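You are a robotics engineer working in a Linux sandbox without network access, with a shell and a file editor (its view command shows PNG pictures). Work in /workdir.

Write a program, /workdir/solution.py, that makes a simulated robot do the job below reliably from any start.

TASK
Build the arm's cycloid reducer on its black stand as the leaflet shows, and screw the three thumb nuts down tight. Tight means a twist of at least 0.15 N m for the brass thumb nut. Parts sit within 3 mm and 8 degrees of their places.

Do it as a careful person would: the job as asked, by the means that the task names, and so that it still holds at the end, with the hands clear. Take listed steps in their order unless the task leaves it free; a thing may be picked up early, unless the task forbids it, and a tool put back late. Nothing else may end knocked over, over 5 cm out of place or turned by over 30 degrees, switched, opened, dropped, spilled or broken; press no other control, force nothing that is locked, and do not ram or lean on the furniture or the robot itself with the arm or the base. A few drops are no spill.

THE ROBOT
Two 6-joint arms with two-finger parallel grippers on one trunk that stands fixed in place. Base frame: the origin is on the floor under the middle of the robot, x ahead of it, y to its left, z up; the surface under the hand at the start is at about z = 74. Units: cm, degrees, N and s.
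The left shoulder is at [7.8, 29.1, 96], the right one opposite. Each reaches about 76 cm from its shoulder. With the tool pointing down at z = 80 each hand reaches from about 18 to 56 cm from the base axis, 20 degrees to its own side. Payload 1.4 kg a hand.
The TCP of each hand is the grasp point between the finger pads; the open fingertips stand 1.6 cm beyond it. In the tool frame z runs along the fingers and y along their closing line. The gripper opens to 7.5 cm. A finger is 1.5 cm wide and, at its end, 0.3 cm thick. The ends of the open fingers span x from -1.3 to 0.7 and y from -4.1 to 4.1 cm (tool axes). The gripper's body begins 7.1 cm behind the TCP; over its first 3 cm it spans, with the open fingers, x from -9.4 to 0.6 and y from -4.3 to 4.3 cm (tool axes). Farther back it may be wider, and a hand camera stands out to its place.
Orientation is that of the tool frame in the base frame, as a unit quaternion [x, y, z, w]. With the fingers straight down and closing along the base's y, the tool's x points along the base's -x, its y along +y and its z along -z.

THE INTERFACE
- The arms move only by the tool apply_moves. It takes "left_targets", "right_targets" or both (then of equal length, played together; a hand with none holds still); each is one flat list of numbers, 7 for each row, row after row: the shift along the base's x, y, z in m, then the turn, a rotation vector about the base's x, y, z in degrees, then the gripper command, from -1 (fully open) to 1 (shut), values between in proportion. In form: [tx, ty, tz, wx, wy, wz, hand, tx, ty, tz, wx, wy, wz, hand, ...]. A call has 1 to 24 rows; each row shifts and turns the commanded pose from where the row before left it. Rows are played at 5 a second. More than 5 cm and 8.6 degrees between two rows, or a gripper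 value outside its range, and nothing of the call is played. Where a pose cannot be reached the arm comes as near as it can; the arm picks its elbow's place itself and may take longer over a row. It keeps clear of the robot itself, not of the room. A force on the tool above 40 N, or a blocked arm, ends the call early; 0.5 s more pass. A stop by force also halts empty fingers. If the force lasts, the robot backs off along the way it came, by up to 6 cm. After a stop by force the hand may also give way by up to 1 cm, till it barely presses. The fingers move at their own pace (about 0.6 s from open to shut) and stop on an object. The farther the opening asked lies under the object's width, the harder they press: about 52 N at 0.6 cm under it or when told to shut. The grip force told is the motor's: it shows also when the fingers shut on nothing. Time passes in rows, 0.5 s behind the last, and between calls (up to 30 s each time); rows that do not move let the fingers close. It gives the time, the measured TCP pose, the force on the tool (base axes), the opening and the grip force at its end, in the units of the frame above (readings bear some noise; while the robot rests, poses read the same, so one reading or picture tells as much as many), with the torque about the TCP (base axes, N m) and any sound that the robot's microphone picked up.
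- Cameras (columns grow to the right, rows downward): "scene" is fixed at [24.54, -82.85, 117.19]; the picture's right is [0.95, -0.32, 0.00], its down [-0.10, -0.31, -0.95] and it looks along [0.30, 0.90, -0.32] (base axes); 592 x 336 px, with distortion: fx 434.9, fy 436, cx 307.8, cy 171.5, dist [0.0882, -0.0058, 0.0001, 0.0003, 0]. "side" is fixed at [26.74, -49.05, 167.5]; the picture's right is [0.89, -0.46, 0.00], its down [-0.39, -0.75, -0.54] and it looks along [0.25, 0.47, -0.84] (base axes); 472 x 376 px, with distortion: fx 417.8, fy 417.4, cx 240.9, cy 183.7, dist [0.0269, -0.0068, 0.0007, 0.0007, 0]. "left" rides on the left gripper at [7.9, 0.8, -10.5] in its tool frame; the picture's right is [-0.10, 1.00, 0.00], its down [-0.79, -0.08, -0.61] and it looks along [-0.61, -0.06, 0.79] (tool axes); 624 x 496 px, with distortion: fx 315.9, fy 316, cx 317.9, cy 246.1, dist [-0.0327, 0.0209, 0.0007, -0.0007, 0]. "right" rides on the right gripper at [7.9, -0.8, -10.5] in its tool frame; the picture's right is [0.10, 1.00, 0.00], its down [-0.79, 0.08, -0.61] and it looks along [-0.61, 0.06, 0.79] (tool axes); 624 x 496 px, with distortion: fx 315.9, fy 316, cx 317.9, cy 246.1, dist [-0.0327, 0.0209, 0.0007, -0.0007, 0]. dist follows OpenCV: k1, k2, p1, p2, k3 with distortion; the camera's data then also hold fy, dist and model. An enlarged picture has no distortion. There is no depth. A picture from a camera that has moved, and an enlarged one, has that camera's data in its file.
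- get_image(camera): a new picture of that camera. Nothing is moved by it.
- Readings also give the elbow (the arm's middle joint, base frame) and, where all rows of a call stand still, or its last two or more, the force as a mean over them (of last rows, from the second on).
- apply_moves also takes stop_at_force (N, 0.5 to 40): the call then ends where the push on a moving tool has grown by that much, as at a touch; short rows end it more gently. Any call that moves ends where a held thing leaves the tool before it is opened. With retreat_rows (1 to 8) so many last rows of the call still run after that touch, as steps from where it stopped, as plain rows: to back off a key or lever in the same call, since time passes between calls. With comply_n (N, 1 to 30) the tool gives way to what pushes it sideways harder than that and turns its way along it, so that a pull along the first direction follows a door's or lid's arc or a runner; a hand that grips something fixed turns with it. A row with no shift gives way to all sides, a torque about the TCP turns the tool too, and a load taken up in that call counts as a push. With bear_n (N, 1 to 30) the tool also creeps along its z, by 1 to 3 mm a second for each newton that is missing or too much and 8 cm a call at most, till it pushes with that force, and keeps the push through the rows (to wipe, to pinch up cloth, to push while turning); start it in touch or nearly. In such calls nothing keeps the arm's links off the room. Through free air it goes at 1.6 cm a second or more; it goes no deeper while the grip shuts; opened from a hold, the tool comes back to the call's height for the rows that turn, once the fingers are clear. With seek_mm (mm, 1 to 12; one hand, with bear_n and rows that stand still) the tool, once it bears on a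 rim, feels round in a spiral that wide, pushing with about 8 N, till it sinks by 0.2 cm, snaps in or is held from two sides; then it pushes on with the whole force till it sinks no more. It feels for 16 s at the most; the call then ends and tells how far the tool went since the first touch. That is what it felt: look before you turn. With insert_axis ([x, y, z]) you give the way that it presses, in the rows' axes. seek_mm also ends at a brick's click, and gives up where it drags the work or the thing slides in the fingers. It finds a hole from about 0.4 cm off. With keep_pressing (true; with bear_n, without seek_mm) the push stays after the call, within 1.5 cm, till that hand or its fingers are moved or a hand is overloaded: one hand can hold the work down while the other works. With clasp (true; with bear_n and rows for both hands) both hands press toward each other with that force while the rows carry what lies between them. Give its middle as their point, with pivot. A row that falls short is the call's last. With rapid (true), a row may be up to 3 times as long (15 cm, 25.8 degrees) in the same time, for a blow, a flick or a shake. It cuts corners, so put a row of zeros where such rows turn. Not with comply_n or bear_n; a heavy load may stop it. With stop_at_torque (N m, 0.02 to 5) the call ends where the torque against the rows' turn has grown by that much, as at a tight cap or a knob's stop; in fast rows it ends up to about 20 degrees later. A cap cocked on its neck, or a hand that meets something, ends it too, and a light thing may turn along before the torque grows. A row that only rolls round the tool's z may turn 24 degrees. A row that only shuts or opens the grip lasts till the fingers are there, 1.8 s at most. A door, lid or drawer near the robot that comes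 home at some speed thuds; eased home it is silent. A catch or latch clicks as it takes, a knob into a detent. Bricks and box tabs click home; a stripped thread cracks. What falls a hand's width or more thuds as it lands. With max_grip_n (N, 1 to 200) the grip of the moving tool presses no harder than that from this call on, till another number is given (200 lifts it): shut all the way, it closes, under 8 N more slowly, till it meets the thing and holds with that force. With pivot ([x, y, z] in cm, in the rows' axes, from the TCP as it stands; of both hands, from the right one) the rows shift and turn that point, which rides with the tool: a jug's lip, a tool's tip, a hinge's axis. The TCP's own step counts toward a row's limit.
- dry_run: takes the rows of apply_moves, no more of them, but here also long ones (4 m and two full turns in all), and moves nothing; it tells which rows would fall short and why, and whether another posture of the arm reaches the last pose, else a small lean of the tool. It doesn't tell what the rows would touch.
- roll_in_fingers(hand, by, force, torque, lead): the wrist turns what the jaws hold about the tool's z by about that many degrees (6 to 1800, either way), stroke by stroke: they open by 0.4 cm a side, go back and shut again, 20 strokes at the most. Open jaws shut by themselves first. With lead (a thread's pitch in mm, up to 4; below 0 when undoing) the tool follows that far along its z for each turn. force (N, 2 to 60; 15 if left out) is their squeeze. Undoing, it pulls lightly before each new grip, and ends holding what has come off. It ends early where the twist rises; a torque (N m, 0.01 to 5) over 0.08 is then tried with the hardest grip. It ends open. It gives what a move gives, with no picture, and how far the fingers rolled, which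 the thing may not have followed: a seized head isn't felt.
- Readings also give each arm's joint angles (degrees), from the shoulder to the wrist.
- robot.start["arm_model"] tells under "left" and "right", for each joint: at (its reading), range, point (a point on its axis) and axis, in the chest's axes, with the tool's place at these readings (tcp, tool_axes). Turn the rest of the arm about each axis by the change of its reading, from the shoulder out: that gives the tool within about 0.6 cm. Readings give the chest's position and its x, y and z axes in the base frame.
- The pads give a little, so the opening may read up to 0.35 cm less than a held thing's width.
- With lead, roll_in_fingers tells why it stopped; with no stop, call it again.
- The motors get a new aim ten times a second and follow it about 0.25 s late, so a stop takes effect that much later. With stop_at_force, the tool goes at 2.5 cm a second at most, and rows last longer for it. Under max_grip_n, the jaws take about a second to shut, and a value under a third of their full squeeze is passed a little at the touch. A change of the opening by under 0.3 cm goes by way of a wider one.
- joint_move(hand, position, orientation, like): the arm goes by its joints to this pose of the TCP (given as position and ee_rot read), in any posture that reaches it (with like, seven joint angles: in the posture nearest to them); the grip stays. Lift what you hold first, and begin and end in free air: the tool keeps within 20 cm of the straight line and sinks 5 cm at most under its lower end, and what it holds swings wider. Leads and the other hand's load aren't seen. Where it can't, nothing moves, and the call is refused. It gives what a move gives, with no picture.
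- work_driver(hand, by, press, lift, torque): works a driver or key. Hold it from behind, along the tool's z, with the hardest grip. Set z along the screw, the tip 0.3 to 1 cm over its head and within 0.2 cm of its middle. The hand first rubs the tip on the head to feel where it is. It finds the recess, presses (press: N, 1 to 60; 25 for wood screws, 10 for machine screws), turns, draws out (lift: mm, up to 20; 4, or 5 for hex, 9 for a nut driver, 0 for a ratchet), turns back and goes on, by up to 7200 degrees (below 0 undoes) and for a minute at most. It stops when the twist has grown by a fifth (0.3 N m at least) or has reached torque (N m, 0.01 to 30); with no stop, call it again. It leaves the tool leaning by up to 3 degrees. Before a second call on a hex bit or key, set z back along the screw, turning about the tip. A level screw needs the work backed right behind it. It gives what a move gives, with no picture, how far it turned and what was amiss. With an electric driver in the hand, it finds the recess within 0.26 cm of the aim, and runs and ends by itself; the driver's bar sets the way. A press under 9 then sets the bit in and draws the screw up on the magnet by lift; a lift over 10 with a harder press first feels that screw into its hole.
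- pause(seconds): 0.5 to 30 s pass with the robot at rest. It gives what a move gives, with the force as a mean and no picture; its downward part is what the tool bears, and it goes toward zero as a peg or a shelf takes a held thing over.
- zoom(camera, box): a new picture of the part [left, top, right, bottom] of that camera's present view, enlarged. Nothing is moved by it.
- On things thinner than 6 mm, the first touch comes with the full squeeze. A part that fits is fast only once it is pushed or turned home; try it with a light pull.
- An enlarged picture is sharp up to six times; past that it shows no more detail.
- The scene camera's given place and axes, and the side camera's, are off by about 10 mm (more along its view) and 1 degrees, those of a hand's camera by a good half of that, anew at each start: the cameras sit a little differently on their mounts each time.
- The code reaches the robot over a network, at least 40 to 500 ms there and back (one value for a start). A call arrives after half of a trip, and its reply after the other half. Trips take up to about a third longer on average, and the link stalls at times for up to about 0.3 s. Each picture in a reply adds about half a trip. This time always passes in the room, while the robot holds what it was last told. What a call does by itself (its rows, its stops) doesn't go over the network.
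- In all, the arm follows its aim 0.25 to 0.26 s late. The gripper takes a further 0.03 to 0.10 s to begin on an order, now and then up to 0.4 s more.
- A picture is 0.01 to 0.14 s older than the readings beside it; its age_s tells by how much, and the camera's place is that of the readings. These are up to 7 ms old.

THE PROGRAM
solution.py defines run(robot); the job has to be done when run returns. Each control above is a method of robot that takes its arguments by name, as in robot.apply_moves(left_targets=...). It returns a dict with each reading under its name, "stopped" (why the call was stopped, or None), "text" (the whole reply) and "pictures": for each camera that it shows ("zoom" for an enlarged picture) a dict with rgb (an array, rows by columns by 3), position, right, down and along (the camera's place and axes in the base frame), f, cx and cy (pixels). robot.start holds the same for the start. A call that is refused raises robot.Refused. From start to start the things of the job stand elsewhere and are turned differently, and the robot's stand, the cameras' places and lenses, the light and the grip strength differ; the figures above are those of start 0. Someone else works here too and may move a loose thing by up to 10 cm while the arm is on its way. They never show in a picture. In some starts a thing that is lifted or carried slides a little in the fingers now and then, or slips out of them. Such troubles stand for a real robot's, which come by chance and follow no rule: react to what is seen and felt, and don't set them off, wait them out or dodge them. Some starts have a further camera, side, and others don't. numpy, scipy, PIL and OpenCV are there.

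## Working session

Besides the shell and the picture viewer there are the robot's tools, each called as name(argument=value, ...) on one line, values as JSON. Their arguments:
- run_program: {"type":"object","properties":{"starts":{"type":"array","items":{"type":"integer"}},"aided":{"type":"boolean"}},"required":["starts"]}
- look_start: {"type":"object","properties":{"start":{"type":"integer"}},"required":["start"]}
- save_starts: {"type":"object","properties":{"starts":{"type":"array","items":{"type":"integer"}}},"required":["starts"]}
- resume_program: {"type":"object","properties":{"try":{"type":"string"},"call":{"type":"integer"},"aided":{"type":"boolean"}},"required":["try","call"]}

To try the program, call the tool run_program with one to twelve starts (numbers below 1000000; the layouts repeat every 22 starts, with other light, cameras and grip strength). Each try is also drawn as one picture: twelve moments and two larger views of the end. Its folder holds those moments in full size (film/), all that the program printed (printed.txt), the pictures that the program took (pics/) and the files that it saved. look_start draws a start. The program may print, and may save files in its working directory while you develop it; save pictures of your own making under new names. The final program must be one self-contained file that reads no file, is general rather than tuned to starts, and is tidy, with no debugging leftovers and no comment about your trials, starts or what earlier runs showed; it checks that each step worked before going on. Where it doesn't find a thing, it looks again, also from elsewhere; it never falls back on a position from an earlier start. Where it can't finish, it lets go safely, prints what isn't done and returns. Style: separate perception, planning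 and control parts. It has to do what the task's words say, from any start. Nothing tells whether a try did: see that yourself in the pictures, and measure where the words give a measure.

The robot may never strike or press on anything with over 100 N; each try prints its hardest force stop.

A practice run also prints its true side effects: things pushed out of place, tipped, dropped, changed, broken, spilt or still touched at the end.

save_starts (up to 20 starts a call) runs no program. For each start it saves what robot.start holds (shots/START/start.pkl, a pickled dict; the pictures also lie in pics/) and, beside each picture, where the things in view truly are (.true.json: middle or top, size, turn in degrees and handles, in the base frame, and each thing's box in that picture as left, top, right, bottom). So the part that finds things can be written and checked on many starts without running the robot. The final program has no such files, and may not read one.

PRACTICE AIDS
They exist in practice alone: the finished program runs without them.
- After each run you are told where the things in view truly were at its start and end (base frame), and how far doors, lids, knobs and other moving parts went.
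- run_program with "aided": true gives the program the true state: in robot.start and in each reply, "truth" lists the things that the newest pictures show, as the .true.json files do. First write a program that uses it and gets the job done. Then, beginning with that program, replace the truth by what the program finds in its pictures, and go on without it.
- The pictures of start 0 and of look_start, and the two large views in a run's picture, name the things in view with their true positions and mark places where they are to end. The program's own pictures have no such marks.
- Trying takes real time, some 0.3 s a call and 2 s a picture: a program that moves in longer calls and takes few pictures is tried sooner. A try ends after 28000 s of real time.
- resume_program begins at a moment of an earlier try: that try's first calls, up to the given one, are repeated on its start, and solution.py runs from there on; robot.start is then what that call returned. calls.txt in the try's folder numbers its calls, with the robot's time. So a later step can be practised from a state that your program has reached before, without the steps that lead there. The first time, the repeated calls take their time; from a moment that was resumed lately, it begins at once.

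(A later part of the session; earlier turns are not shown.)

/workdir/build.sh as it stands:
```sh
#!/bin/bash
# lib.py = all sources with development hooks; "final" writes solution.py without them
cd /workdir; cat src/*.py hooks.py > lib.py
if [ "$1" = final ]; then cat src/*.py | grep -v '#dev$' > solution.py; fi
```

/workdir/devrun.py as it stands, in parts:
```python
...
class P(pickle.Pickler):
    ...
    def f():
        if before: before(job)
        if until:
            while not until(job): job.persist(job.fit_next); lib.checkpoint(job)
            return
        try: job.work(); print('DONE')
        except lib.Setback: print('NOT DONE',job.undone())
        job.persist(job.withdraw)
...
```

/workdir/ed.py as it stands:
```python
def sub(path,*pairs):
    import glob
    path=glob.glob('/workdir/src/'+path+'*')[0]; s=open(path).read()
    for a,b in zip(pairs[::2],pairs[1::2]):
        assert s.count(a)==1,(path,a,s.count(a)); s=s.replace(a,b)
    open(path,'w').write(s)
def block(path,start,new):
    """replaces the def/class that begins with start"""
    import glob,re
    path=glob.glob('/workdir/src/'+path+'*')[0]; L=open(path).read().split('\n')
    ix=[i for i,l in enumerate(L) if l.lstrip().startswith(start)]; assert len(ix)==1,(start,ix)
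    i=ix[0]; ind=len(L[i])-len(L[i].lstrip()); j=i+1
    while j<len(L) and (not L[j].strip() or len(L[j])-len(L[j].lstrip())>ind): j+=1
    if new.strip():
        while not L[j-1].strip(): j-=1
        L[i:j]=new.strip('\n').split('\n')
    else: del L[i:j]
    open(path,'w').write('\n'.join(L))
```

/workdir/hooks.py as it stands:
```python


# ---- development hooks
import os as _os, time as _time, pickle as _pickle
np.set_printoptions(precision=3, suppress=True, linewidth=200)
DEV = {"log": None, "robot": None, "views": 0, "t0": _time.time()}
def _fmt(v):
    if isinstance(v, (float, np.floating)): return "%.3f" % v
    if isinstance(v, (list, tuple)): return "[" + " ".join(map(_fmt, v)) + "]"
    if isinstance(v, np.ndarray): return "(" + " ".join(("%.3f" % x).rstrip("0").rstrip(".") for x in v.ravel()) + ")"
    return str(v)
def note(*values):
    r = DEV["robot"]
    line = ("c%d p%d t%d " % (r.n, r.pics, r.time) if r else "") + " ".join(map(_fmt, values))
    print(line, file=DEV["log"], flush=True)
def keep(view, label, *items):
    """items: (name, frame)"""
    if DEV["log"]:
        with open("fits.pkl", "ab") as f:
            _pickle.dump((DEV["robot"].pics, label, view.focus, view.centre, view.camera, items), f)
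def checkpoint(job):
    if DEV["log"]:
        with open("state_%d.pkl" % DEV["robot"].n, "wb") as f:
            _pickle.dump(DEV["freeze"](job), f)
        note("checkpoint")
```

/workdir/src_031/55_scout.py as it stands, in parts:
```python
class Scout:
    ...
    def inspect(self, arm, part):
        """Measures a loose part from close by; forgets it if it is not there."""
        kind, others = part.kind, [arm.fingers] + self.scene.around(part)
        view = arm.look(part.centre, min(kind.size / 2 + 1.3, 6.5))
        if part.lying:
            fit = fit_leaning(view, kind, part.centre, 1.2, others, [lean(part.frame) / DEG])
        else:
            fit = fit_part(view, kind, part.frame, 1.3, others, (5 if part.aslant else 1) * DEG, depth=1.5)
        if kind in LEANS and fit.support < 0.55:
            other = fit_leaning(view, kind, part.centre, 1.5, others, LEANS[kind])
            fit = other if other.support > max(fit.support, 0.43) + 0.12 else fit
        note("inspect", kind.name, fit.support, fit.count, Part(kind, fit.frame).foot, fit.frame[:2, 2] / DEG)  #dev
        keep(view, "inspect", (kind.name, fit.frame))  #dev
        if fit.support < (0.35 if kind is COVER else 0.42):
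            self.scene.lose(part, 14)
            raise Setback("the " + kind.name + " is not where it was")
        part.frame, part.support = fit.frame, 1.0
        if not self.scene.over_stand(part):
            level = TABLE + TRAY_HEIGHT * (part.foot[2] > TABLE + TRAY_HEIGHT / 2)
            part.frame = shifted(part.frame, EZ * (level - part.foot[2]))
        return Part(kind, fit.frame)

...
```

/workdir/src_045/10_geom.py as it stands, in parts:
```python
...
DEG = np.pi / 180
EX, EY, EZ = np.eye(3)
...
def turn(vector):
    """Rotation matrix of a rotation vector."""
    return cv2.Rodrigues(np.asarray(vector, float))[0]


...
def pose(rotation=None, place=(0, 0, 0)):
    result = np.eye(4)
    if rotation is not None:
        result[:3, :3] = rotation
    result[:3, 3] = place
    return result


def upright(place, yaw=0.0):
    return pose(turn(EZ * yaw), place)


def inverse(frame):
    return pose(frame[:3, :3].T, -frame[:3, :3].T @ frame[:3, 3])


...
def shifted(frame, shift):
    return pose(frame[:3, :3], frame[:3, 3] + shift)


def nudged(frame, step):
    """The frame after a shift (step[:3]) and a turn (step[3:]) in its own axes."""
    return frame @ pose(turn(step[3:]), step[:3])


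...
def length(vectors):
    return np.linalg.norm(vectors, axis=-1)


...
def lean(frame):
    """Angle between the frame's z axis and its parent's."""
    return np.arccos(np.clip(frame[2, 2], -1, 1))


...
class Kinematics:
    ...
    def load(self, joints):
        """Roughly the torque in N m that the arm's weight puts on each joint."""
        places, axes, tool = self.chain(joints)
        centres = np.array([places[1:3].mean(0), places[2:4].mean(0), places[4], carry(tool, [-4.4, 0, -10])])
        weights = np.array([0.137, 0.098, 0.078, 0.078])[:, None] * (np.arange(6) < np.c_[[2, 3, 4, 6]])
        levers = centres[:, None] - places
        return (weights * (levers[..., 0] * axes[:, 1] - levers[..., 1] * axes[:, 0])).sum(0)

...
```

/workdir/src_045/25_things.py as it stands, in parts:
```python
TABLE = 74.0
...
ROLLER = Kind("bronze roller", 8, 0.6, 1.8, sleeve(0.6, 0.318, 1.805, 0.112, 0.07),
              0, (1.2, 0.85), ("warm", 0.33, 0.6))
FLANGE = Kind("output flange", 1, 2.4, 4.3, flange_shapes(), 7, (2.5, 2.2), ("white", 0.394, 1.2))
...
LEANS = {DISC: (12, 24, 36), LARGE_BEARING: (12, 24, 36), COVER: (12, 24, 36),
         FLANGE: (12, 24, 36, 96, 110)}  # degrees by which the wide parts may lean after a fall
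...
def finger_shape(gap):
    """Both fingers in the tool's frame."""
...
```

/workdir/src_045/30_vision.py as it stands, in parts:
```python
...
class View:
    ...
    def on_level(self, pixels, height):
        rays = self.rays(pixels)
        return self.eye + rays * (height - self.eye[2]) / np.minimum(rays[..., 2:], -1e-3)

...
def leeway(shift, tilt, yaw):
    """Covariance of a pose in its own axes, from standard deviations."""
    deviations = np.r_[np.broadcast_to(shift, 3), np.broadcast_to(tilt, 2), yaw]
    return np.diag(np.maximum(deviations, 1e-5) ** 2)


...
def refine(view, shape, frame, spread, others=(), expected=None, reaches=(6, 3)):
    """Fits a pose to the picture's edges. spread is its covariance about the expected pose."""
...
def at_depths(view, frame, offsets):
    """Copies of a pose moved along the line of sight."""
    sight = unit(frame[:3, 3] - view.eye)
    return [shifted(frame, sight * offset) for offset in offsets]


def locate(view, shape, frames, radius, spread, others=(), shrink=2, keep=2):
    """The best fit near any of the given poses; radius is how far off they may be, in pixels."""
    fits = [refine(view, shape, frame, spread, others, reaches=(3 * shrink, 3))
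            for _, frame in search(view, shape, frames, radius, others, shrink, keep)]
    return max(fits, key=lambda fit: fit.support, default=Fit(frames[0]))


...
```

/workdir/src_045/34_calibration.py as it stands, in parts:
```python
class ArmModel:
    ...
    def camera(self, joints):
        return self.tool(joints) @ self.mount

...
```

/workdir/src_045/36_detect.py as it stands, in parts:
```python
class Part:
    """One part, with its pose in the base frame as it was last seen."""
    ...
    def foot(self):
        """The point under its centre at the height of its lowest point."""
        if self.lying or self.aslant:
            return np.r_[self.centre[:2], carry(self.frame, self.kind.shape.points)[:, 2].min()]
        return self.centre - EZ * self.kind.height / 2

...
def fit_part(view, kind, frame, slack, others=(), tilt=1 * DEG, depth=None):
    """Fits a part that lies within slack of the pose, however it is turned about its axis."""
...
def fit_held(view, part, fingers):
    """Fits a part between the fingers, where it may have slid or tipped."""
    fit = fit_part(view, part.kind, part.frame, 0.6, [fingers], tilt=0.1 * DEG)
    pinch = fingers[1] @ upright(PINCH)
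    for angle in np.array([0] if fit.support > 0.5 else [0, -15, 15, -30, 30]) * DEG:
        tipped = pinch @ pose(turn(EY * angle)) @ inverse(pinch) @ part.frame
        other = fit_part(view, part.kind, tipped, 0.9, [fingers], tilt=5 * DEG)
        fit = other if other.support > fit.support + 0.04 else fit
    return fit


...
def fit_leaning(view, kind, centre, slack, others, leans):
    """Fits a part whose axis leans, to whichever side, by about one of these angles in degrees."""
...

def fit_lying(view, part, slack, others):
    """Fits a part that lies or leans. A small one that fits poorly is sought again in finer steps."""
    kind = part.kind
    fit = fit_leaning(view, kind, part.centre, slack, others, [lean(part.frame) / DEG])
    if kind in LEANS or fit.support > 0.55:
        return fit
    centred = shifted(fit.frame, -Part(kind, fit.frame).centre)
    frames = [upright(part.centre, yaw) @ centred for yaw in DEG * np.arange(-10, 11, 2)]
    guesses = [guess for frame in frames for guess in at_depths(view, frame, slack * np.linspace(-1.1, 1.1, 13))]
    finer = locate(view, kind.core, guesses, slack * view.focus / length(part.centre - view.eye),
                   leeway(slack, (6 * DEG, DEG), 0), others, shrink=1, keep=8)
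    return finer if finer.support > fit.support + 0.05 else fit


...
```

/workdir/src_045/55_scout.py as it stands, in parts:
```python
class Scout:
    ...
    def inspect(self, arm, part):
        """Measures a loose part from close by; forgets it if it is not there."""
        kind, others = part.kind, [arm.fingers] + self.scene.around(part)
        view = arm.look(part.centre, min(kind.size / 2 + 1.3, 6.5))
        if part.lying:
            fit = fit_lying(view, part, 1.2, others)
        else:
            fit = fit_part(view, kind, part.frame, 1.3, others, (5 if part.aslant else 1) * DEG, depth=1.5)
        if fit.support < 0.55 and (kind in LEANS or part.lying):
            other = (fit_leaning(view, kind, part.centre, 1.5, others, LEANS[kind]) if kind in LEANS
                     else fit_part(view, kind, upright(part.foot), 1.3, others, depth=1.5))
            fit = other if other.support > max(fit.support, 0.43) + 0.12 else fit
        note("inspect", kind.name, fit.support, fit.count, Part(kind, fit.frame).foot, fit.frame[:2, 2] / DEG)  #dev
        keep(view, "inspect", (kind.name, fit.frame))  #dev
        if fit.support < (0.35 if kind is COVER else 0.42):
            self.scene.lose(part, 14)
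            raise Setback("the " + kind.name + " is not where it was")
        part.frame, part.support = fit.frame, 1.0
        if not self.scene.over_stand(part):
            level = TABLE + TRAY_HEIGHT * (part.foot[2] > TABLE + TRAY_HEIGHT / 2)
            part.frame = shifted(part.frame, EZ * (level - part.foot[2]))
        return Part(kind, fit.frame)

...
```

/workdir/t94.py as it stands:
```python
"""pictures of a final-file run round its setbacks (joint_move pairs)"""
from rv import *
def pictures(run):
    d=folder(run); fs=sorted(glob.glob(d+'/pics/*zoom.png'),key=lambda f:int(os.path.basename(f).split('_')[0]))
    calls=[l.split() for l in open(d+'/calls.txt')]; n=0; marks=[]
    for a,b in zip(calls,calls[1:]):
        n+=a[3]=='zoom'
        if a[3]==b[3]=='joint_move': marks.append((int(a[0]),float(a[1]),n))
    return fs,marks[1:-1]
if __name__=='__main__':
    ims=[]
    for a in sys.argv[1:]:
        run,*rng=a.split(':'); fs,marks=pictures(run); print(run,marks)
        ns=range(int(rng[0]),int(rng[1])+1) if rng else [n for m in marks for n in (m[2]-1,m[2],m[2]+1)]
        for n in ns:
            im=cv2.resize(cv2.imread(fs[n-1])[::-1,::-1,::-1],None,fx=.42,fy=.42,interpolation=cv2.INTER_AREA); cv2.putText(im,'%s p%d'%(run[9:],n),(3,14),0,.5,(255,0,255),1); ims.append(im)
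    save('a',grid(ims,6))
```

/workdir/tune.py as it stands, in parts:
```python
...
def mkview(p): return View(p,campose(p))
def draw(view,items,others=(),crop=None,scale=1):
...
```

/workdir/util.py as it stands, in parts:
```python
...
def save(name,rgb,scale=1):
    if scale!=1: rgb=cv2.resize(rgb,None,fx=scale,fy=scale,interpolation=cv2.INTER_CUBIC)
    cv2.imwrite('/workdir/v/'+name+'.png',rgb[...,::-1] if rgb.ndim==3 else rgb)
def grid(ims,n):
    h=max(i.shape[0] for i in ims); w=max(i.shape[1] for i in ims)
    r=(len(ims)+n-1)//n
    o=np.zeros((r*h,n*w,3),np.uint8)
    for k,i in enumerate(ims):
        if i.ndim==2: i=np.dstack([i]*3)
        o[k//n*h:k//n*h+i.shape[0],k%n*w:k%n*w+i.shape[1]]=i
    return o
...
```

View /workdir/v/a.png

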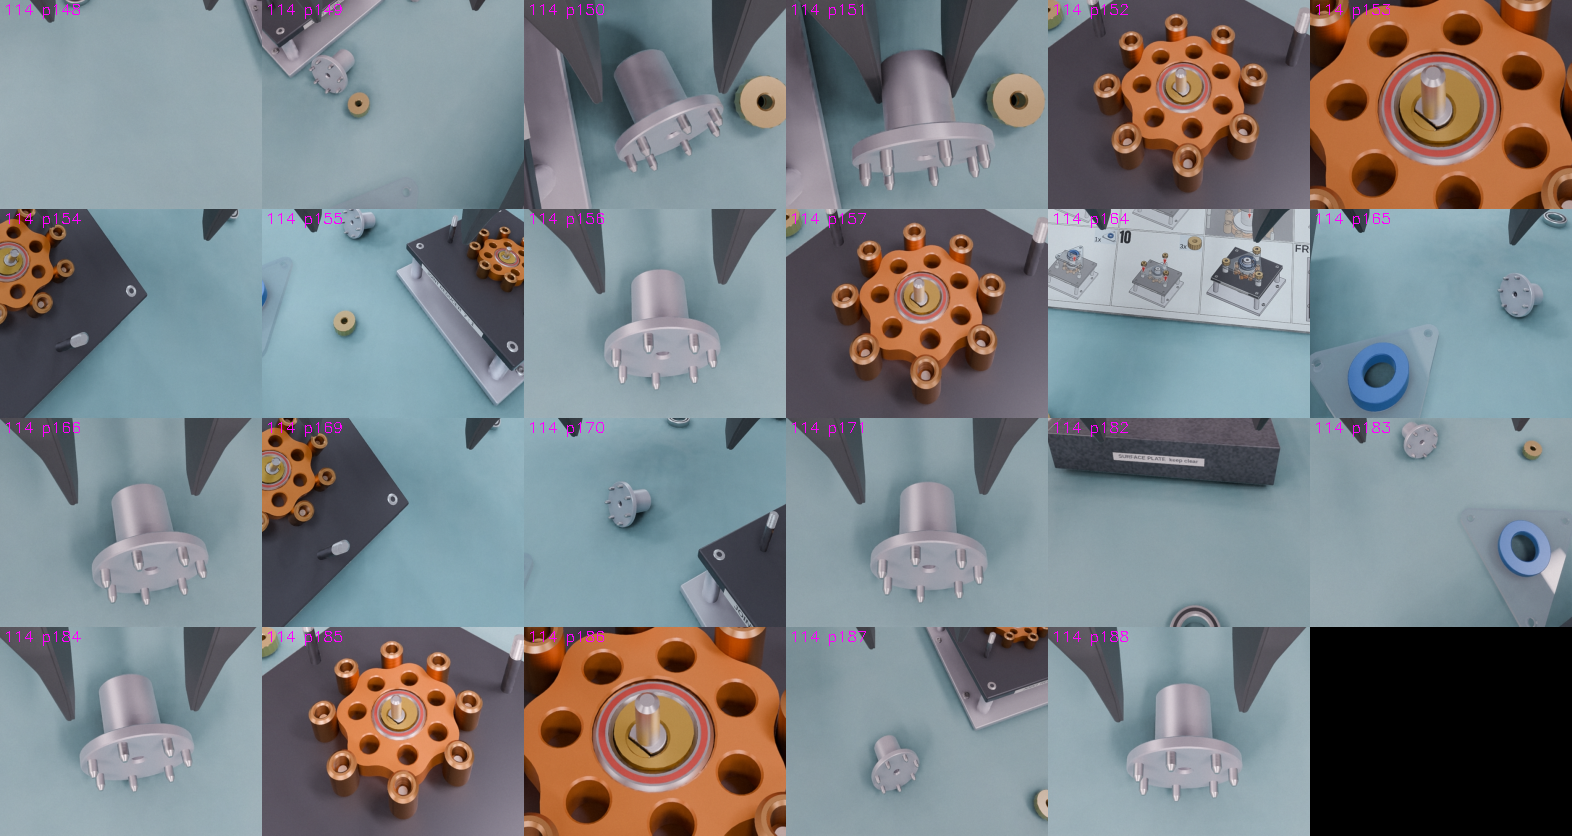

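```bash
cd /workdir && cat tune.py | head -60; sed -n 1,62p src/25_things.py | head -5; grep -n "^class Shape" -A105 src/*.py | cut -d- -f3- ; grep -n "^class View" -A140 src/30_vision.py | cut -d- -f2- | sed -n 1,140p
```

```text
import os; os.environ['OPENBLAS_NUM_THREADS']='1'
from util import *
from lib import *
np.set_printoptions(precision=3,suppress=True,linewidth=170)
def campose(p):
    u,_,v=np.linalg.svd(np.c_[p['right'],p['down'],p['along']]); return pose(u@v,p['position'])
def mkview(p): return View(p,campose(p))
def draw(view,items,others=(),crop=None,scale=1):
    im=cv2.resize(view.rgb,None,fx=scale,fy=scale,interpolation=cv2.INTER_CUBIC); P=[]
    for shape,frame in items:
        o=Outline(view,shape,frame,others)
        if not len(o.points): continue
        off,w=o.crossings(view,3); s=(w*np.exp(-.5*(off/.7)**2)).max(1)
        for p,k in zip(o.pixels,s):
            q=np.round((p+.5)*scale-.5).astype(int); im[q[1]:q[1]+2,q[0]:q[0]+2]=(0,255,0) if k>.4 else (255,0,0)
        P.append(o.pixels)
    if crop and P:
        P=np.vstack(P)*scale; c=(P.min(0)+P.max(0))/2; h=max((P.max(0)-P.min(0)).max()*.6,20)
        im=cv2.warpAffine(im,np.array([[-crop/2/h,0,crop/2+c[0]*crop/2/h],[0,-crop/2/h,crop/2+c[1]*crop/2/h]]),(crop,crop))
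    return im
def tune(make,params,sig,data,spread,reaches=(4,3,2,2),groups=None,exp=None):
    """data: list of [view, frame, arg]; make(params,arg)->Shape with a fixed number of samples"""
    params=np.array(params,float); p0=params.copy(); n=len(params); sig=np.maximum(np.broadcast_to(sig,n),1e-6)
    groups=groups or list(range(len(data))); G=max(groups)+1
    exp=exp or [d[1].copy() for d in data]
    for reach in reaches:
        H=np.zeros((n+6*G,)*2); b=np.zeros(n+6*G); H[:n,:n]=np.diag(1/sig**2); b[:n]=-(params-p0)/sig**2
        cache={}; sup=[]; seen=set()
        for d,g,e in zip(data,groups,exp):
            view,frame,arg=d
            if arg not in cache: cache[arg]=[make(params,arg)]+[make(params+1e-4*k,arg) for k in np.eye(n)]
            sh=cache[arg]; o=Outline(view,sh[0],frame); off,w=o.crossings(view,reach+1)
            w=w*np.exp(-.5*(off/(reach/3))**2); c=w.argmax(1); r=np.arange(len(c)); w=w[r,c]; m=off[r,c]; sup.append(w.mean())
            local=carry(o.relative,o.points)
            pull=np.c_[o.normals,-(o.normals*local[:,:2]).sum(1)/local[:,2]]; pull=(pull*view.focus/local[:,2:])@o.relative[:3,:3]
            eye=carry(inverse(frame),view.eye)
            Jp=np.array([((s.edges(eye)[0][o.index]-o.points)*pull).sum(1)/1e-4 for s in sh[1:]]).T
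            J=np.c_[Jp,pull,np.cross(o.points,pull)]; ix=np.r_[:n,n+6*g:n+6*g+6]
            H[np.ix_(ix,ix)]+=J.T@(w[:,None]*J); b[ix]+=J.T@(w*m)
            if g not in seen:
                seen.add(g); pr=np.linalg.inv(spread(d) if callable(spread) else spread); H[np.ix_(ix[n:],ix[n:])]+=pr; b[ix[n:]]-=pr@difference(e,frame)
        x=np.linalg.solve(H,b); params+=x[:n]
        for d,g in zip(data,groups): d[1]=nudged(d[1],x[n+6*g:n+6*g+6])
    print('support',np.mean(sup).round(3),np.min(sup).round(3)); print('params',params); print('sd    ',np.sqrt(np.diag(np.linalg.inv(H))[:n]))
    return params
K={h:Kinematics(h) for h in HANDS}
def tcp(r,h): return pose(Rotation.from_quat(r[h+'_ee_rot']).as_matrix(),r[h+'_position'])
def jac(k,q):
    P,A,T=k.chain(q); return np.r_[np.cross(A,T[:3,3]-P).T,A.T],T
def joints(r,h):
    k=K[h]; q=k.from_reading(r[h+'_joint angles']); J,T=jac(k,q); M=tcp(r,h)
    e=np.r_[M[:3,3]-T[:3,3],turn_vector(M[:3,:3]@T[:3,:3].T)]; w=np.r_[[1/.005]*3,[1/.001]*3]
    return q+np.linalg.lstsq(np.r_[J*w[:,None],np.eye(6)/.0005],np.r_[e*w,np.zeros(6)],rcond=None)[0]
def track(L,h):
    C=tcp(L[0][2],h); out=[]
    for n,kw,r,dt in L[1:]:
        if h+'_position' not in r: continue
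        for row in np.reshape(kw.get(h+'_targets',[]),(-1,7)): C=pose(turn(row[3:6]*DEG)@C[:3,:3],C[:3,3]+row[:3]*100)
        q=joints(r,h); J,_=jac(K[h],q)
        out.append((K[h].solve(C),q,J.T@np.r_[np.array(r.get(h+'_mean force',r[h+'_force']))/100,r[h+'_ft_torque']]))
TABLE = 74.0
PLATE_HEIGHT = 6.2
TRAY_HEIGHT = 1.0
BEAM = np.array([[-8, -43.2, 80.3], [16.5, 43.2, 86.1]])  # the bar that carries the arms
TRUNK = np.array([[-20, -36, 86], [14, 36, 140]])
src/20_body.py:5:class Shape:
    """What a thing looks like (edges) and what room it takes (upright tubes, convex blocks)."""

    def __init__(self, step=0.1):
        self.step = step
        self.points, self.tangents, self.bright = np.zeros((3, 0, 3))
        self.walls = np.zeros((0, 4))
        self.tubes = np.zeros((0, 6))
        self.blocks = []

    def curve(self, points, tangents, bright=0.0):
        """Edge samples; bright points to the brighter side where that is known."""
        self.points = np.vstack([self.points, points])
        self.tangents = np.vstack([self.tangents, np.broadcast_to(tangents, points.shape)])
        self.bright = np.vstack([self.bright, np.broadcast_to(bright, points.shape)])
        return self

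    def ring(self, radius, height, at=(0, 0), outside=0, count=None):
        """A level circular edge; outside is 1 if it is brighter outside, -1 if inside."""
        count = count or max(12, int(2 * np.pi * radius / self.step))
        outward = toward((np.arange(count) + 0.5) * 2 * np.pi / count)
        return self.curve([at[0], at[1], height] + radius * outward, np.cross(EZ, outward), outside * outward)

    def line(self, start, end, bright=0.0, count=None):
        start, end = np.asarray(start, float), np.asarray(end, float)
        count = count or max(2, int(length(end - start) / self.step))
        shares = (np.arange(count)[:, None] + 0.5) / count
        return self.curve(start + shares * (end - start), unit(end - start), bright)

    def tube(self, inner, outer, low, high, at=(0, 0)):
        self.tubes = np.vstack([self.tubes, [at[0], at[1], inner, outer, low, high]])
        return self

    def wall(self, radius, low, high, at=(0, 0), count=None):
        """The two straight outlines of an upright cylinder."""
        count = count or max(2, int((high - low) / self.step))
        heights = low + (np.arange(count) + 0.5) / count * (high - low)
        self.walls = np.vstack([self.walls] + [[at[0], at[1], z, side * radius] for z in heights for side in (1, -1)])
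        return self

    def block(self, corners):
        self.blocks.append(np.unique(ConvexHull(corners).equations.round(6), axis=0))
        return self

    def add(self, other, frame=np.eye(4), edges=True):
        """Takes in another shape that stands upright at the given pose."""
        def moved(rows):
            return np.c_[rows[:, :2] @ frame[:2, :2].T + frame[:2, 3], rows[:, 2:]]

        if edges:
            self.curve(carry(frame, other.points), other.tangents @ frame[:3, :3].T, other.bright @ frame[:3, :3].T)
            self.walls = np.vstack([self.walls, moved(other.walls) + [0, 0, frame[2, 3], 0]])
        self.tubes = np.vstack([self.tubes, moved(other.tubes) + [0, 0, 0, 0, frame[2, 3], frame[2, 3]]])
        self.blocks += [planes @ inverse(frame) for planes in other.blocks]
        return self

    def edges(self, eye):
        """Points, tangents and bright sides of all edges for an eye given in the thing's frame."""
        if not len(self.walls):
            return self.points, self.tangents, self.bright
        centres, radii = self.walls[:, :3], self.walls[:, 3]
        sight = eye[:2] - centres[:, :2]
        spread = np.sign(radii) * np.arccos(np.minimum(np.abs(radii) / length(sight), 1))
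        outline = centres + np.abs(radii)[:, None] * toward(heading(sight.T) + spread)
        return (np.vstack([self.points, outline]), np.vstack([self.tangents, np.tile(EZ, (len(radii), 1))]),
                np.vstack([self.bright, np.zeros_like(outline)]))

    def hides(self, points, eye, margin):
        """Which of the points this thing, grown by the margin, hides from the eye."""
        rays = eye - points
        rays[np.abs(rays) < 1e-9] = 1e-9
        hidden = np.zeros(len(points), bool)
        if len(self.tubes):
            x, y, inner, outer, low, high = self.tubes.T[:, :, None]
            ends = np.stack([low - margin - points[:, 2], high + margin - points[:, 2]]) / rays[:, 2]
            enter, leave = np.maximum(ends.min(0), 0), np.minimum(ends.max(0), 1)
            dx, dy = points[:, 0] - x, points[:, 1] - y
            nearest = np.clip(-(dx * rays[:, 0] + dy * rays[:, 1]) / (rays[:, :2] ** 2).sum(1), enter, leave)
            radii = [np.hypot(dx + at * rays[:, 0], dy + at * rays[:, 1]) for at in (nearest, enter, leave)]
            hidden = ((enter < leave) & (radii[0] < outer + margin)
                      & (np.maximum(radii[1], radii[2]) > inner - margin)).any(0)
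        for planes in self.blocks:
            rate = rays @ planes[:, :3].T + 1e-12
            crossing = -(points @ planes[:, :3].T + planes[:, 3] - margin) / rate
            enter = np.where(rate < 0, crossing, 0).max(1).clip(0)
            hidden |= enter < np.where(rate > 0, crossing, 1).min(1)
        return hidden


def box_corners(low, high):
    return np.array(list(itertools.product(*zip(low, high))), float)


8:class View:
    """An undistorted picture with its camera's lens and pose."""

    def __init__(self, picture, camera):
        self.rgb = np.ascontiguousarray(picture["rgb"], np.uint8)
        self.focus = float(picture["f"])
        self.centre = np.array([picture["cx"], picture["cy"]], float)
        self.size = np.array(self.rgb.shape[1::-1])
        self.camera = camera
        self.smooth = cv2.GaussianBlur(self.rgb.astype(np.float32), (0, 0), 0.6)
        self._grain = {}

    @property
    def eye(self):
        return self.camera[:3, 3]

    def pixels(self, local):
        """Pixels of points given in the camera's frame."""
        return local[..., :2] / np.maximum(local[..., 2:], 1e-3) * self.focus + self.centre

    def project(self, points):
        return self.pixels(carry(inverse(self.camera), points))

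    def shows(self, pixels, border=3):
        return ((pixels >= border) & (pixels < self.size - 1 - border)).all(-1)

    def sees(self, points, others):
        """Which points are in the picture and not behind one of the other things (shape, pose)."""
        seen = self.shows(self.project(points))
        for shape, frame in others:
            seen[seen] = ~shape.hides(carry(inverse(frame), points[seen]), carry(inverse(frame), self.eye), 0.1)
        return seen

    def rays(self, pixels):
        flat = (np.asarray(pixels, float) - self.centre) / self.focus
        return np.concatenate([flat, np.ones_like(flat[..., :1])], -1) @ self.camera[:3, :3].T

    def on_level(self, pixels, height):
        rays = self.rays(pixels)
        return self.eye + rays * (height - self.eye[2]) / np.minimum(rays[..., 2:], -1e-3)

    def colours(self, pixels):
        grid = np.asarray(pixels, np.float32)
        rows = grid.reshape(len(grid), -1, 2)
        found = cv2.remap(self.smooth, rows, None, cv2.INTER_LINEAR, borderMode=cv2.BORDER_REPLICATE)
        return found.reshape(grid.shape[:-1] + (3,))

    def grain(self, shrink):
        """The edge directions in a shrunk copy of the picture."""
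        if shrink not in self._grain:
            width, height = self.size // shrink
            whole = self.smooth[:height * shrink, :width * shrink]
            self._grain[shrink] = edge_directions(cv2.resize(whole, (width, height), interpolation=cv2.INTER_AREA))
        return self._grain[shrink]


def edge_directions(colours):
    """Edge directions as double-angle vectors of length up to one."""
    gx, gy = cv2.Scharr(colours, -1, 1, 0) / 32, cv2.Scharr(colours, -1, 0, 1) / 32
    xx, yy, xy = (cv2.transform(a * b, np.ones((1, 3))) for a, b in ((gx, gx), (gy, gy), (gx, gy)))
    total = xx + yy + 7.0 ** 2
    return cv2.GaussianBlur(np.dstack([(xx - yy) / total, 2 * xy / total]), (0, 0), 0.6)


class Outline:
    """The edges of a shape at a pose that a view should show, given what stands in the way."""

    def __init__(self, view, shape, frame, others=(), border=3):
        points, tangents, bright = shape.edges(carry(inverse(frame), view.eye))
        self.relative = inverse(view.camera) @ frame
        pixels = view.pixels(carry(self.relative, points))
        index = np.nonzero(view.shows(pixels, border))[0]
        index = index[~shape.hides(points[index], carry(inverse(frame), view.eye), -0.012)]
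        for other, where in others:
            back = inverse(where)
            index = index[~other.hides(carry(back @ frame, points[index]), carry(back, view.eye), 0.04)]
        self.points, self.pixels = points[index], pixels[index]
        along = unit(view.pixels(carry(self.relative, self.points + 0.01 * tangents[index])) - self.pixels)
        self.normals = along[:, ::-1] * [1, -1]
        brighter = view.pixels(carry(self.relative, self.points + 0.01 * bright[index])) - self.pixels
        self.signs = np.sign((brighter * self.normals).sum(1).round(6))

    def crossings(self, view, reach, keep=5):
        """Offsets along each normal at which the picture has an edge, and a weight for each."""
        offsets = np.arange(-reach - 1.5, reach + 1.75, 0.5)
        grid = self.pixels[:, None] + offsets[:, None] * self.normals[:, None]
        along = (self.normals[:, ::-1] * [1, -1])[:, None]
        profile = sum(view.colours(grid + side * along) for side in (-1, 0, 1)) / 3
        slope = profile[:, 2:] - profile[:, :-2]
        slope = (slope[:, :-2] + 2 * slope[:, 1:-1] + slope[:, 2:]) / 4
        strength = length(slope) * (slope.sum(2) * self.signs[:, None] >= 0)
        before, here, after = strength[:, :-2], strength[:, 1:-1], strength[:, 2:]
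        peaks = np.where((here > before) & (here >= after) & (here > 2.5), here, 0)
        places = offsets[3:-3] + 0.25 * (after - before) / np.maximum(2 * here - before - after, 1e-6)
        best = np.argsort(-peaks, 1)[:, :keep]
        peaks, places = np.take_along_axis(peaks, best, 1), np.take_along_axis(places, best, 1)
        return np.where(peaks > 0, places, 0), peaks ** 2 / (peaks ** 2 + 9.0 ** 2)


class Fit:
    """A thing's pose as found in a picture. support is the share of its edges that were seen."""

    def __init__(self, frame, support=0.0):
        self.frame, self.support = frame, support
        self.count = 0  #dev


def leeway(shift, tilt, yaw):
    """Covariance of a pose in its own axes, from standard deviations."""
    deviations = np.r_[np.broadcast_to(shift, 3), np.broadcast_to(tilt, 2), yaw]
    return np.diag(np.maximum(deviations, 1e-5) ** 2)


def search(view, shape, frames, radius, others=(), shrink=2, keep=1):
    """Slides the outline of each pose over the picture; gives the best (score, pose) pairs."""
    reach = int(radius / shrink) + 1
    grain = cv2.copyMakeBorder(view.grain(shrink), *[reach + 1] * 4, cv2.BORDER_CONSTANT, value=0)
    found = []
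    for frame in frames:
        outline = Outline(view, shape, frame, others)
        if len(outline.points) < 12:
            continue
        cells = np.round((outline.pixels + 0.5) / shrink - 0.5).astype(int)
        low, high = cells.min(0), cells.max(0) + 1
        template = np.zeros((high[1] - low[1], high[0] - low[0], 2), np.float32)
        x, y = outline.normals.T
        np.add.at(template, (cells[:, 1] - low[1], cells[:, 0] - low[0]), np.c_[x * x - y * y, 2 * x * y])
        window = grain[low[1] + 1:high[1] + 2 * reach + 1, low[0] + 1:high[0] + 2 * reach + 1]
        _, score, _, at = cv2.minMaxLoc(cv2.matchTemplate(window, template, cv2.TM_CCORR))
        depth = carry(outline.relative, outline.points.mean(0))[2]
        shift = view.camera[:3, :2] @ (np.array(at) - reach) * shrink * depth / view.focus
        found.append((score / len(cells), shifted(frame, shift)))
    return sorted(found, key=lambda pair: -pair[0])[:keep]


def refine(view, shape, frame, spread, others=(), expected=None, reaches=(6, 3)):
    """Fits a pose to the picture's edges. spread is its covariance about the expected pose."""
    expected = frame if expected is None else expected
    prior = np.linalg.inv(spread)
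    for reach in reaches:
```

```bash
cd /workdir && sed -n '/^class Kind/,/^CAM/p' src/25_things.py; sed -n '/^class Part/,/^def \|^class [^P]/p' src/*.py | head -70; sed -n '/^def fit_part/,/^def fit_held/p' src/36_detect.py; sed -n '/^def leeway/,/^def /p' src/30_vision.py; cat runs/045_start114/pics/$(ls runs/045_start114/pics | grep zoom.json | tail -1)
```

```text
class Kind:
    """A sort of part. Its frame lies in the middle of its underside.

    shapes: the round core, and the marks that tell how it is turned. fold: the order of its symmetry,
    0 if it is round. grip: the width between the fingers and the height of their tips. face: the
    colour of its top, and the radii between which that colour lies.
    """

    def __init__(self, name, count, radius, height, shapes, fold, grip, face):
        self.name, self.count, self.radius, self.height, self.fold = name, count, radius, height, fold
        self.width, self.grip_height = grip
        self.colour, *self.face = face
        core, marks = shapes if isinstance(shapes, tuple) else (shapes, None)
        self.core = core
        self.shape = Shape().add(core).add(marks or Shape())
        self.marks = marks and marks.add(core, edges=False)
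        self.size = np.hypot(2 * radius, height)


CAM = Kind("eccentric cam", 1, 0.85, 1.0, cam_shapes(), 1, (1.7, 0.2), ("warm", 0.5, 0.85))
class Part:
    """One part, with its pose in the base frame as it was last seen."""

    def __init__(self, kind, frame, support=0.0):
        self.kind, self.frame, self.support = kind, frame, support
        self.by_top = False  # whether the fingers are to take it by its top only

    @property
    def centre(self):
        return carry(self.frame, EZ * self.kind.height / 2)

    @property
    def lying(self):
        return abs(self.frame[2, 2]) < 0.5

    @property
    def aslant(self):
        return lean(self.frame) > 6 * DEG and not self.lying

    @property
    def foot(self):
        """The point under its centre at the height of its lowest point."""
        if self.lying or self.aslant:
            return np.r_[self.centre[:2], carry(self.frame, self.kind.shape.points)[:, 2].min()]
        return self.centre - EZ * self.kind.height / 2

    @property
    def top(self):
        return 2 * self.centre - self.foot

    @property
    def spread(self):
        """How far it reaches to the sides."""
        return self.kind.size / 2 if self.lying else self.kind.radius

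    @property
    def yaw(self):
        return heading(self.frame[:, 2 if self.lying else 0])

    def settle(self, eye, level):
        """Moves it along the line of sight till it rests on that level."""
        sight = self.centre - eye
        self.frame = shifted(self.frame, sight * (level - self.foot[2]) / sight[2])


class Chart:
def fit_part(view, kind, frame, slack, others=(), tilt=1 * DEG, depth=None):
    """Fits a part that lies within slack of the pose, however it is turned about its axis."""
    distance = length(frame[:3, 3] - view.eye)
    scale = view.focus / distance
    shrink = int(np.clip(round(scale / 35), 1, 3))
    depth = slack if depth is None else depth
    steps = int(depth * scale * min(kind.radius, 3) / distance / shrink + 0.5)
    offsets = np.linspace(-depth, depth, 2 * steps + 1) if steps else [0]
    yaws = np.arange(-4, 5) * 2 * np.pi / 9 / kind.fold if kind.fold and not kind.marks else [0]
    frames = [guess for yaw in yaws for guess in at_depths(view, frame @ upright((0, 0, 0), yaw), offsets)]
    spread = leeway(max(depth, 0.2), tilt, 5 * DEG if kind.fold else 0)
    fit = locate(view, kind.core, frames, slack * scale, spread, others, shrink, keep=3)
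    if kind.marks and fit.support > 0.2:
        guesses = best_turns(view, kind.marks, fit.frame, 2 * np.pi / kind.fold, others, 1 if kind is FLANGE else 2)
        turned = max((refine(view, kind.shape, guess, spread, others) for guess in guesses), key=lambda f: f.support)
        fit = Fit(turned.frame, max(fit.support, turned.support))
    return fit


def fit_held(view, part, fingers):
def leeway(shift, tilt, yaw):
    """Covariance of a pose in its own axes, from standard deviations."""
    deviations = np.r_[np.broadcast_to(shift, 3), np.broadcast_to(tilt, 2), yaw]
    return np.diag(np.maximum(deviations, 1e-5) ** 2)


def search(view, shape, frames, radius, others=(), shrink=2, keep=1):
{"position": [38.36, 25.48, 93.28], "right": [-0.097, 0.9933, -0.063], "down": [0.9712, 0.1083, 0.2123], "along": [0.2177, -0.0406, -0.9751], "f": 934.1, "cx": 306.4, "cy": 382.8, "age_s": 0.029}
```

```bash
cd /workdir && cat > t100.py <<'E'
from rv import *
from t94 import pictures
import json,time
fs,_=pictures('045_start114')
def V(n):
    p=json.load(open(fs[n-1][:-3]+'json')); p['rgb']=cv2.imread(fs[n-1])[...,::-1]; return mkview(p)
if __name__=='__main__':
    ims=[];out={}
    for n in (140,150,151,156,166,171,184,188):
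        v=V(n); c=v.on_level(v.size/2,TABLE+1.9+2.5*(n==151)); t=time.process_time()
        a=fit_leaning(v,FLANGE,c,1.5,[],[110]); t=time.process_time()-t
        best=a
        for ln in (100,105,110,115,120):
            b=fit_leaning(v,FLANGE,c,1.5,[],[ln])
            for _ in range(3): b=refine(v,FLANGE.core,b.frame,leeway(1,6*DEG,0))
            best=max(best,b,key=lambda f:f.support)
        p=fit_part(v,FLANGE,a.frame,0.3,[],5*DEG,1.0); q=fit_part(v,FLANGE,best.frame,0.3,[],5*DEG,1.0)
        print(n,'%.1fs'%t,*['%.2f l%.0f y%.0f z%.1f |'%(f.support,lean(f.frame)/DEG,Part(FLANGE,f.frame).yaw/DEG,Part(FLANGE,f.frame).foot[2]) for f in (a,best,p,q)])
        out[n]=q.frame
        ims+=[draw(v,[(FLANGE.core,a.frame)],crop=380),draw(v,[(FLANGE.shape,q.frame)],crop=380)]
    pickle.dump(out,open('flying.pkl','wb')); save('a',grid(ims,4))
E
./build.sh; python t100.py
```

```text
140 0.4s 0.32 l111 y-80 z73.9 | 0.63 l111 y-80 z74.1 | 0.64 l111 y-80 z74.1 | 0.63 l111 y-80 z74.1 |
150 0.2s 0.61 l111 y-79 z74.3 | 0.61 l111 y-79 z74.3 | 0.62 l111 y-79 z74.3 | 0.62 l111 y-79 z74.3 |
151 0.3s 0.13 l112 y-105 z77.4 | 0.25 l108 y-99 z76.2 | 0.13 l111 y-105 z77.4 | 0.54 l110 y-99 z76.5 |
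156 0.2s 0.23 l111 y2 z74.1 | 0.60 l112 y5 z74.1 | 0.63 l112 y5 z74.1 | 0.63 l112 y5 z74.1 |
166 0.2s 0.19 l111 y1 z74.0 | 0.59 l112 y5 z74.1 | 0.62 l112 y5 z74.1 | 0.62 l112 y5 z74.1 |
171 0.2s 0.20 l111 y1 z74.0 | 0.59 l112 y5 z74.1 | 0.29 l112 y4 z74.1 | 0.63 l112 y5 z74.1 |
184 0.2s 0.26 l111 y4 z74.2 | 0.58 l112 y5 z74.2 | 0.61 l112 y5 z74.1 | 0.61 l112 y5 z74.1 |
188 0.3s 0.23 l112 y4 z74.4 | 0.58 l112 y5 z74.1 | 0.62 l112 y5 z74.1 | 0.62 l112 y5 z74.1 |
```

View /workdir/v/a.png

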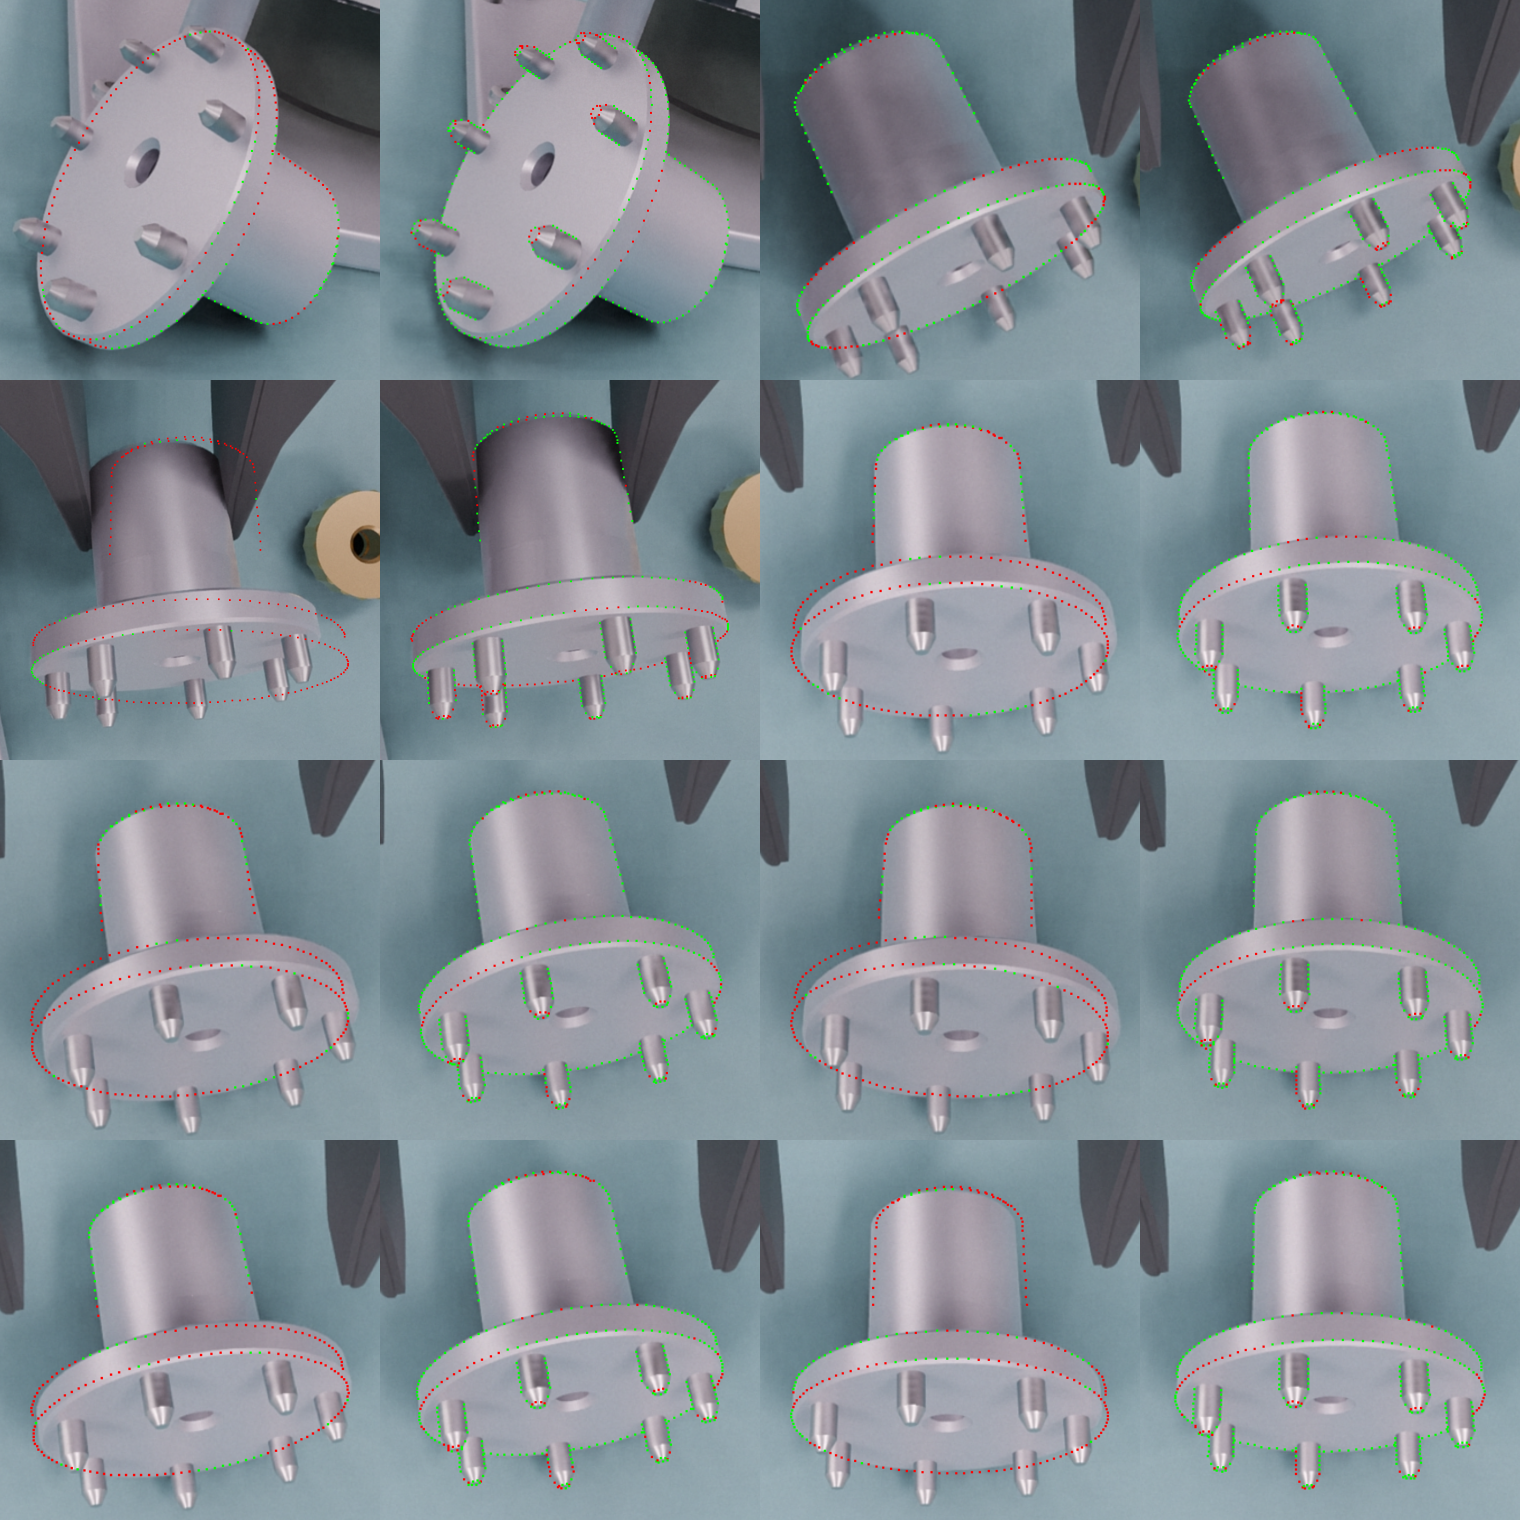

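```bash
cd /workdir && python - <<'E'
from ed import *
block('36','def fit_lying','''
def fit_finer(view, part, fit, slack, others):
    """Seeks a lying part that fits poorly again, in the finer steps that a picture from close by needs."""
    if fit.support > 0.55:
        return fit
    kind, wide = part.kind, part.kind in LEANS
    frames = [pose(fit.frame[:3, :3] @ turn(DEG * np.r_[tip, 0]), part.centre) @ upright(-EZ * kind.height / 2)
              for tip in itertools.product(range(-10, 11, 2), range(-9, 10, 3) if wide else [0])]
    depths = slack * np.linspace(-1.1, 1.1, 7 if wide else 13)
    guesses = [guess for frame in frames for guess in at_depths(view, frame, depths)]
    finer = locate(view, kind.core, guesses, slack * view.focus / length(part.centre - view.eye),
                   leeway(slack, (6 * DEG, 6 * DEG if wide else DEG), 0), others, shrink=1 + wide, keep=8)
    return finer if finer.support > fit.support + 0.05 else fit
''')
sub('36','''        fit = other if other.support > fit.support + 0.04 else fit
    return fit
''','''        fit = other if other.support > fit.support + 0.04 else fit
    return fit_finer(view, part, fit, 0.9, [fingers]) if part.lying and fit.support < 0.42 else fit
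''')
sub('55','fit = fit_lying(view, part, 1.2, others)','''fit = fit_leaning(view, kind, part.centre, 1.2, others, [lean(part.frame) / DEG])
            fit = fit_finer(view, part, fit, 1.2, others)''')
E
./build.sh; cat > t101.py <<'E'
from t100 import *
from multiprocessing import Pool
T=pickle.load(open('flying.pkl','rb'))
def one(n):
    v=V(n); rng=np.random.default_rng(n); true=Part(FLANGE,T[n]); out='p%d'%n; t=time.process_time()
    for _ in range(6):
        mid=upright(EZ*2.15); q=Part(FLANGE,nudged(T[n]@mid,np.r_[rng.normal(0,.35,3),rng.normal(0,4*DEG,2),0])@inverse(mid))
        if n==151:
            tool=v.camera@inverse(K['left'].mount); fing=(finger_shape(2.4),tool)
            b=fit_held(v,q,fing); a=fit_part(v,FLANGE,q.frame,.9,[fing],5*DEG)
        else:
            a=fit_leaning(v,FLANGE,q.centre,1.2,[],[lean(q.frame)/DEG]); b=fit_finer(v,q,a,1.2,[])
        out+=' | %.2f>%.2f %.1fcm %.0f°'%(a.support,b.support,length(Part(FLANGE,b.frame).centre-true.centre),np.arccos(min(1,b.frame[:,2]@T[n][:,2]))/DEG)
    return out+' %.1fs'%((time.process_time()-t)/6)
with Pool(2) as P:
    for o in P.map(one,list(T)): print(o)
v=V(118); rng=np.random.default_rng(0)
for _ in range(6):
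    c=v.on_level(v.size/2,TABLE+.6)+rng.normal(0,.3,3); a=fit_leaning(v,ROLLER,c,1.2,[],[90]); q=Part(ROLLER,shifted(a.frame,c-Part(ROLLER,a.frame).centre)); b=fit_finer(v,q,a,1.2,[])
    print('roller %.2f>%.2f'%(a.support,b.support),Part(ROLLER,b.frame).foot)
E
python t101.py
```

```text
p140 | 0.24>0.62 0.0cm 0° | 0.17>0.61 0.0cm 0° | 0.21>0.64 0.0cm 0° | 0.63>0.63 0.0cm 0° | 0.33>0.63 0.0cm 0° | 0.24>0.62 0.0cm 0° 2.7s
p150 | 0.17>0.62 0.0cm 0° | 0.22>0.61 0.0cm 0° | 0.61>0.61 0.0cm 0° | 0.44>0.62 0.0cm 0° | 0.20>0.61 0.0cm 0° | 0.30>0.61 0.0cm 0° 2.2s
p151 | 0.16>0.49 0.1cm 0° | 0.22>0.49 0.1cm 0° | 0.14>0.48 0.1cm 0° | 0.16>0.49 0.1cm 0° | 0.17>0.49 0.1cm 0° | 0.19>0.49 0.1cm 0° 2.8s
p156 | 0.27>0.60 0.0cm 0° | 0.21>0.61 0.0cm 0° | 0.59>0.59 0.0cm 0° | 0.40>0.60 0.0cm 0° | 0.25>0.60 0.0cm 0° | 0.37>0.60 0.0cm 0° 1.7s
p166 | 0.22>0.59 0.0cm 0° | 0.24>0.59 0.0cm 0° | 0.18>0.59 0.0cm 0° | 0.26>0.59 0.0cm 0° | 0.20>0.59 0.0cm 0° | 0.25>0.59 0.0cm 0° 2.2s
p171 | 0.23>0.59 0.0cm 0° | 0.19>0.59 0.0cm 0° | 0.23>0.59 0.0cm 0° | 0.52>0.59 0.0cm 0° | 0.25>0.59 0.0cm 0° | 0.23>0.59 0.0cm 0° 1.9s
p184 | 0.26>0.58 0.0cm 0° | 0.20>0.58 0.0cm 0° | 0.20>0.58 0.0cm 0° | 0.24>0.58 0.0cm 0° | 0.23>0.58 0.0cm 0° | 0.22>0.58 0.0cm 0° 2.2s
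p188 | 0.16>0.58 0.0cm 0° | 0.17>0.58 0.0cm 0° | 0.23>0.58 0.0cm 0° | 0.25>0.58 0.0cm 0° | 0.22>0.58 0.0cm 0° | 0.20>0.58 0.0cm 0° 2.0s
roller 0.27>0.48 [ 37.982 -28.771  74.992]
roller 0.40>0.40 [ 37.759 -28.721  74.269]
roller 0.38>0.58 [ 37.796 -28.782  73.938]
roller 0.42>0.42 [ 37.771 -28.719  74.256]
roller 0.40>0.59 [ 37.797 -28.782  73.935]
roller 0.42>0.59 [ 37.797 -28.782  73.937]
```

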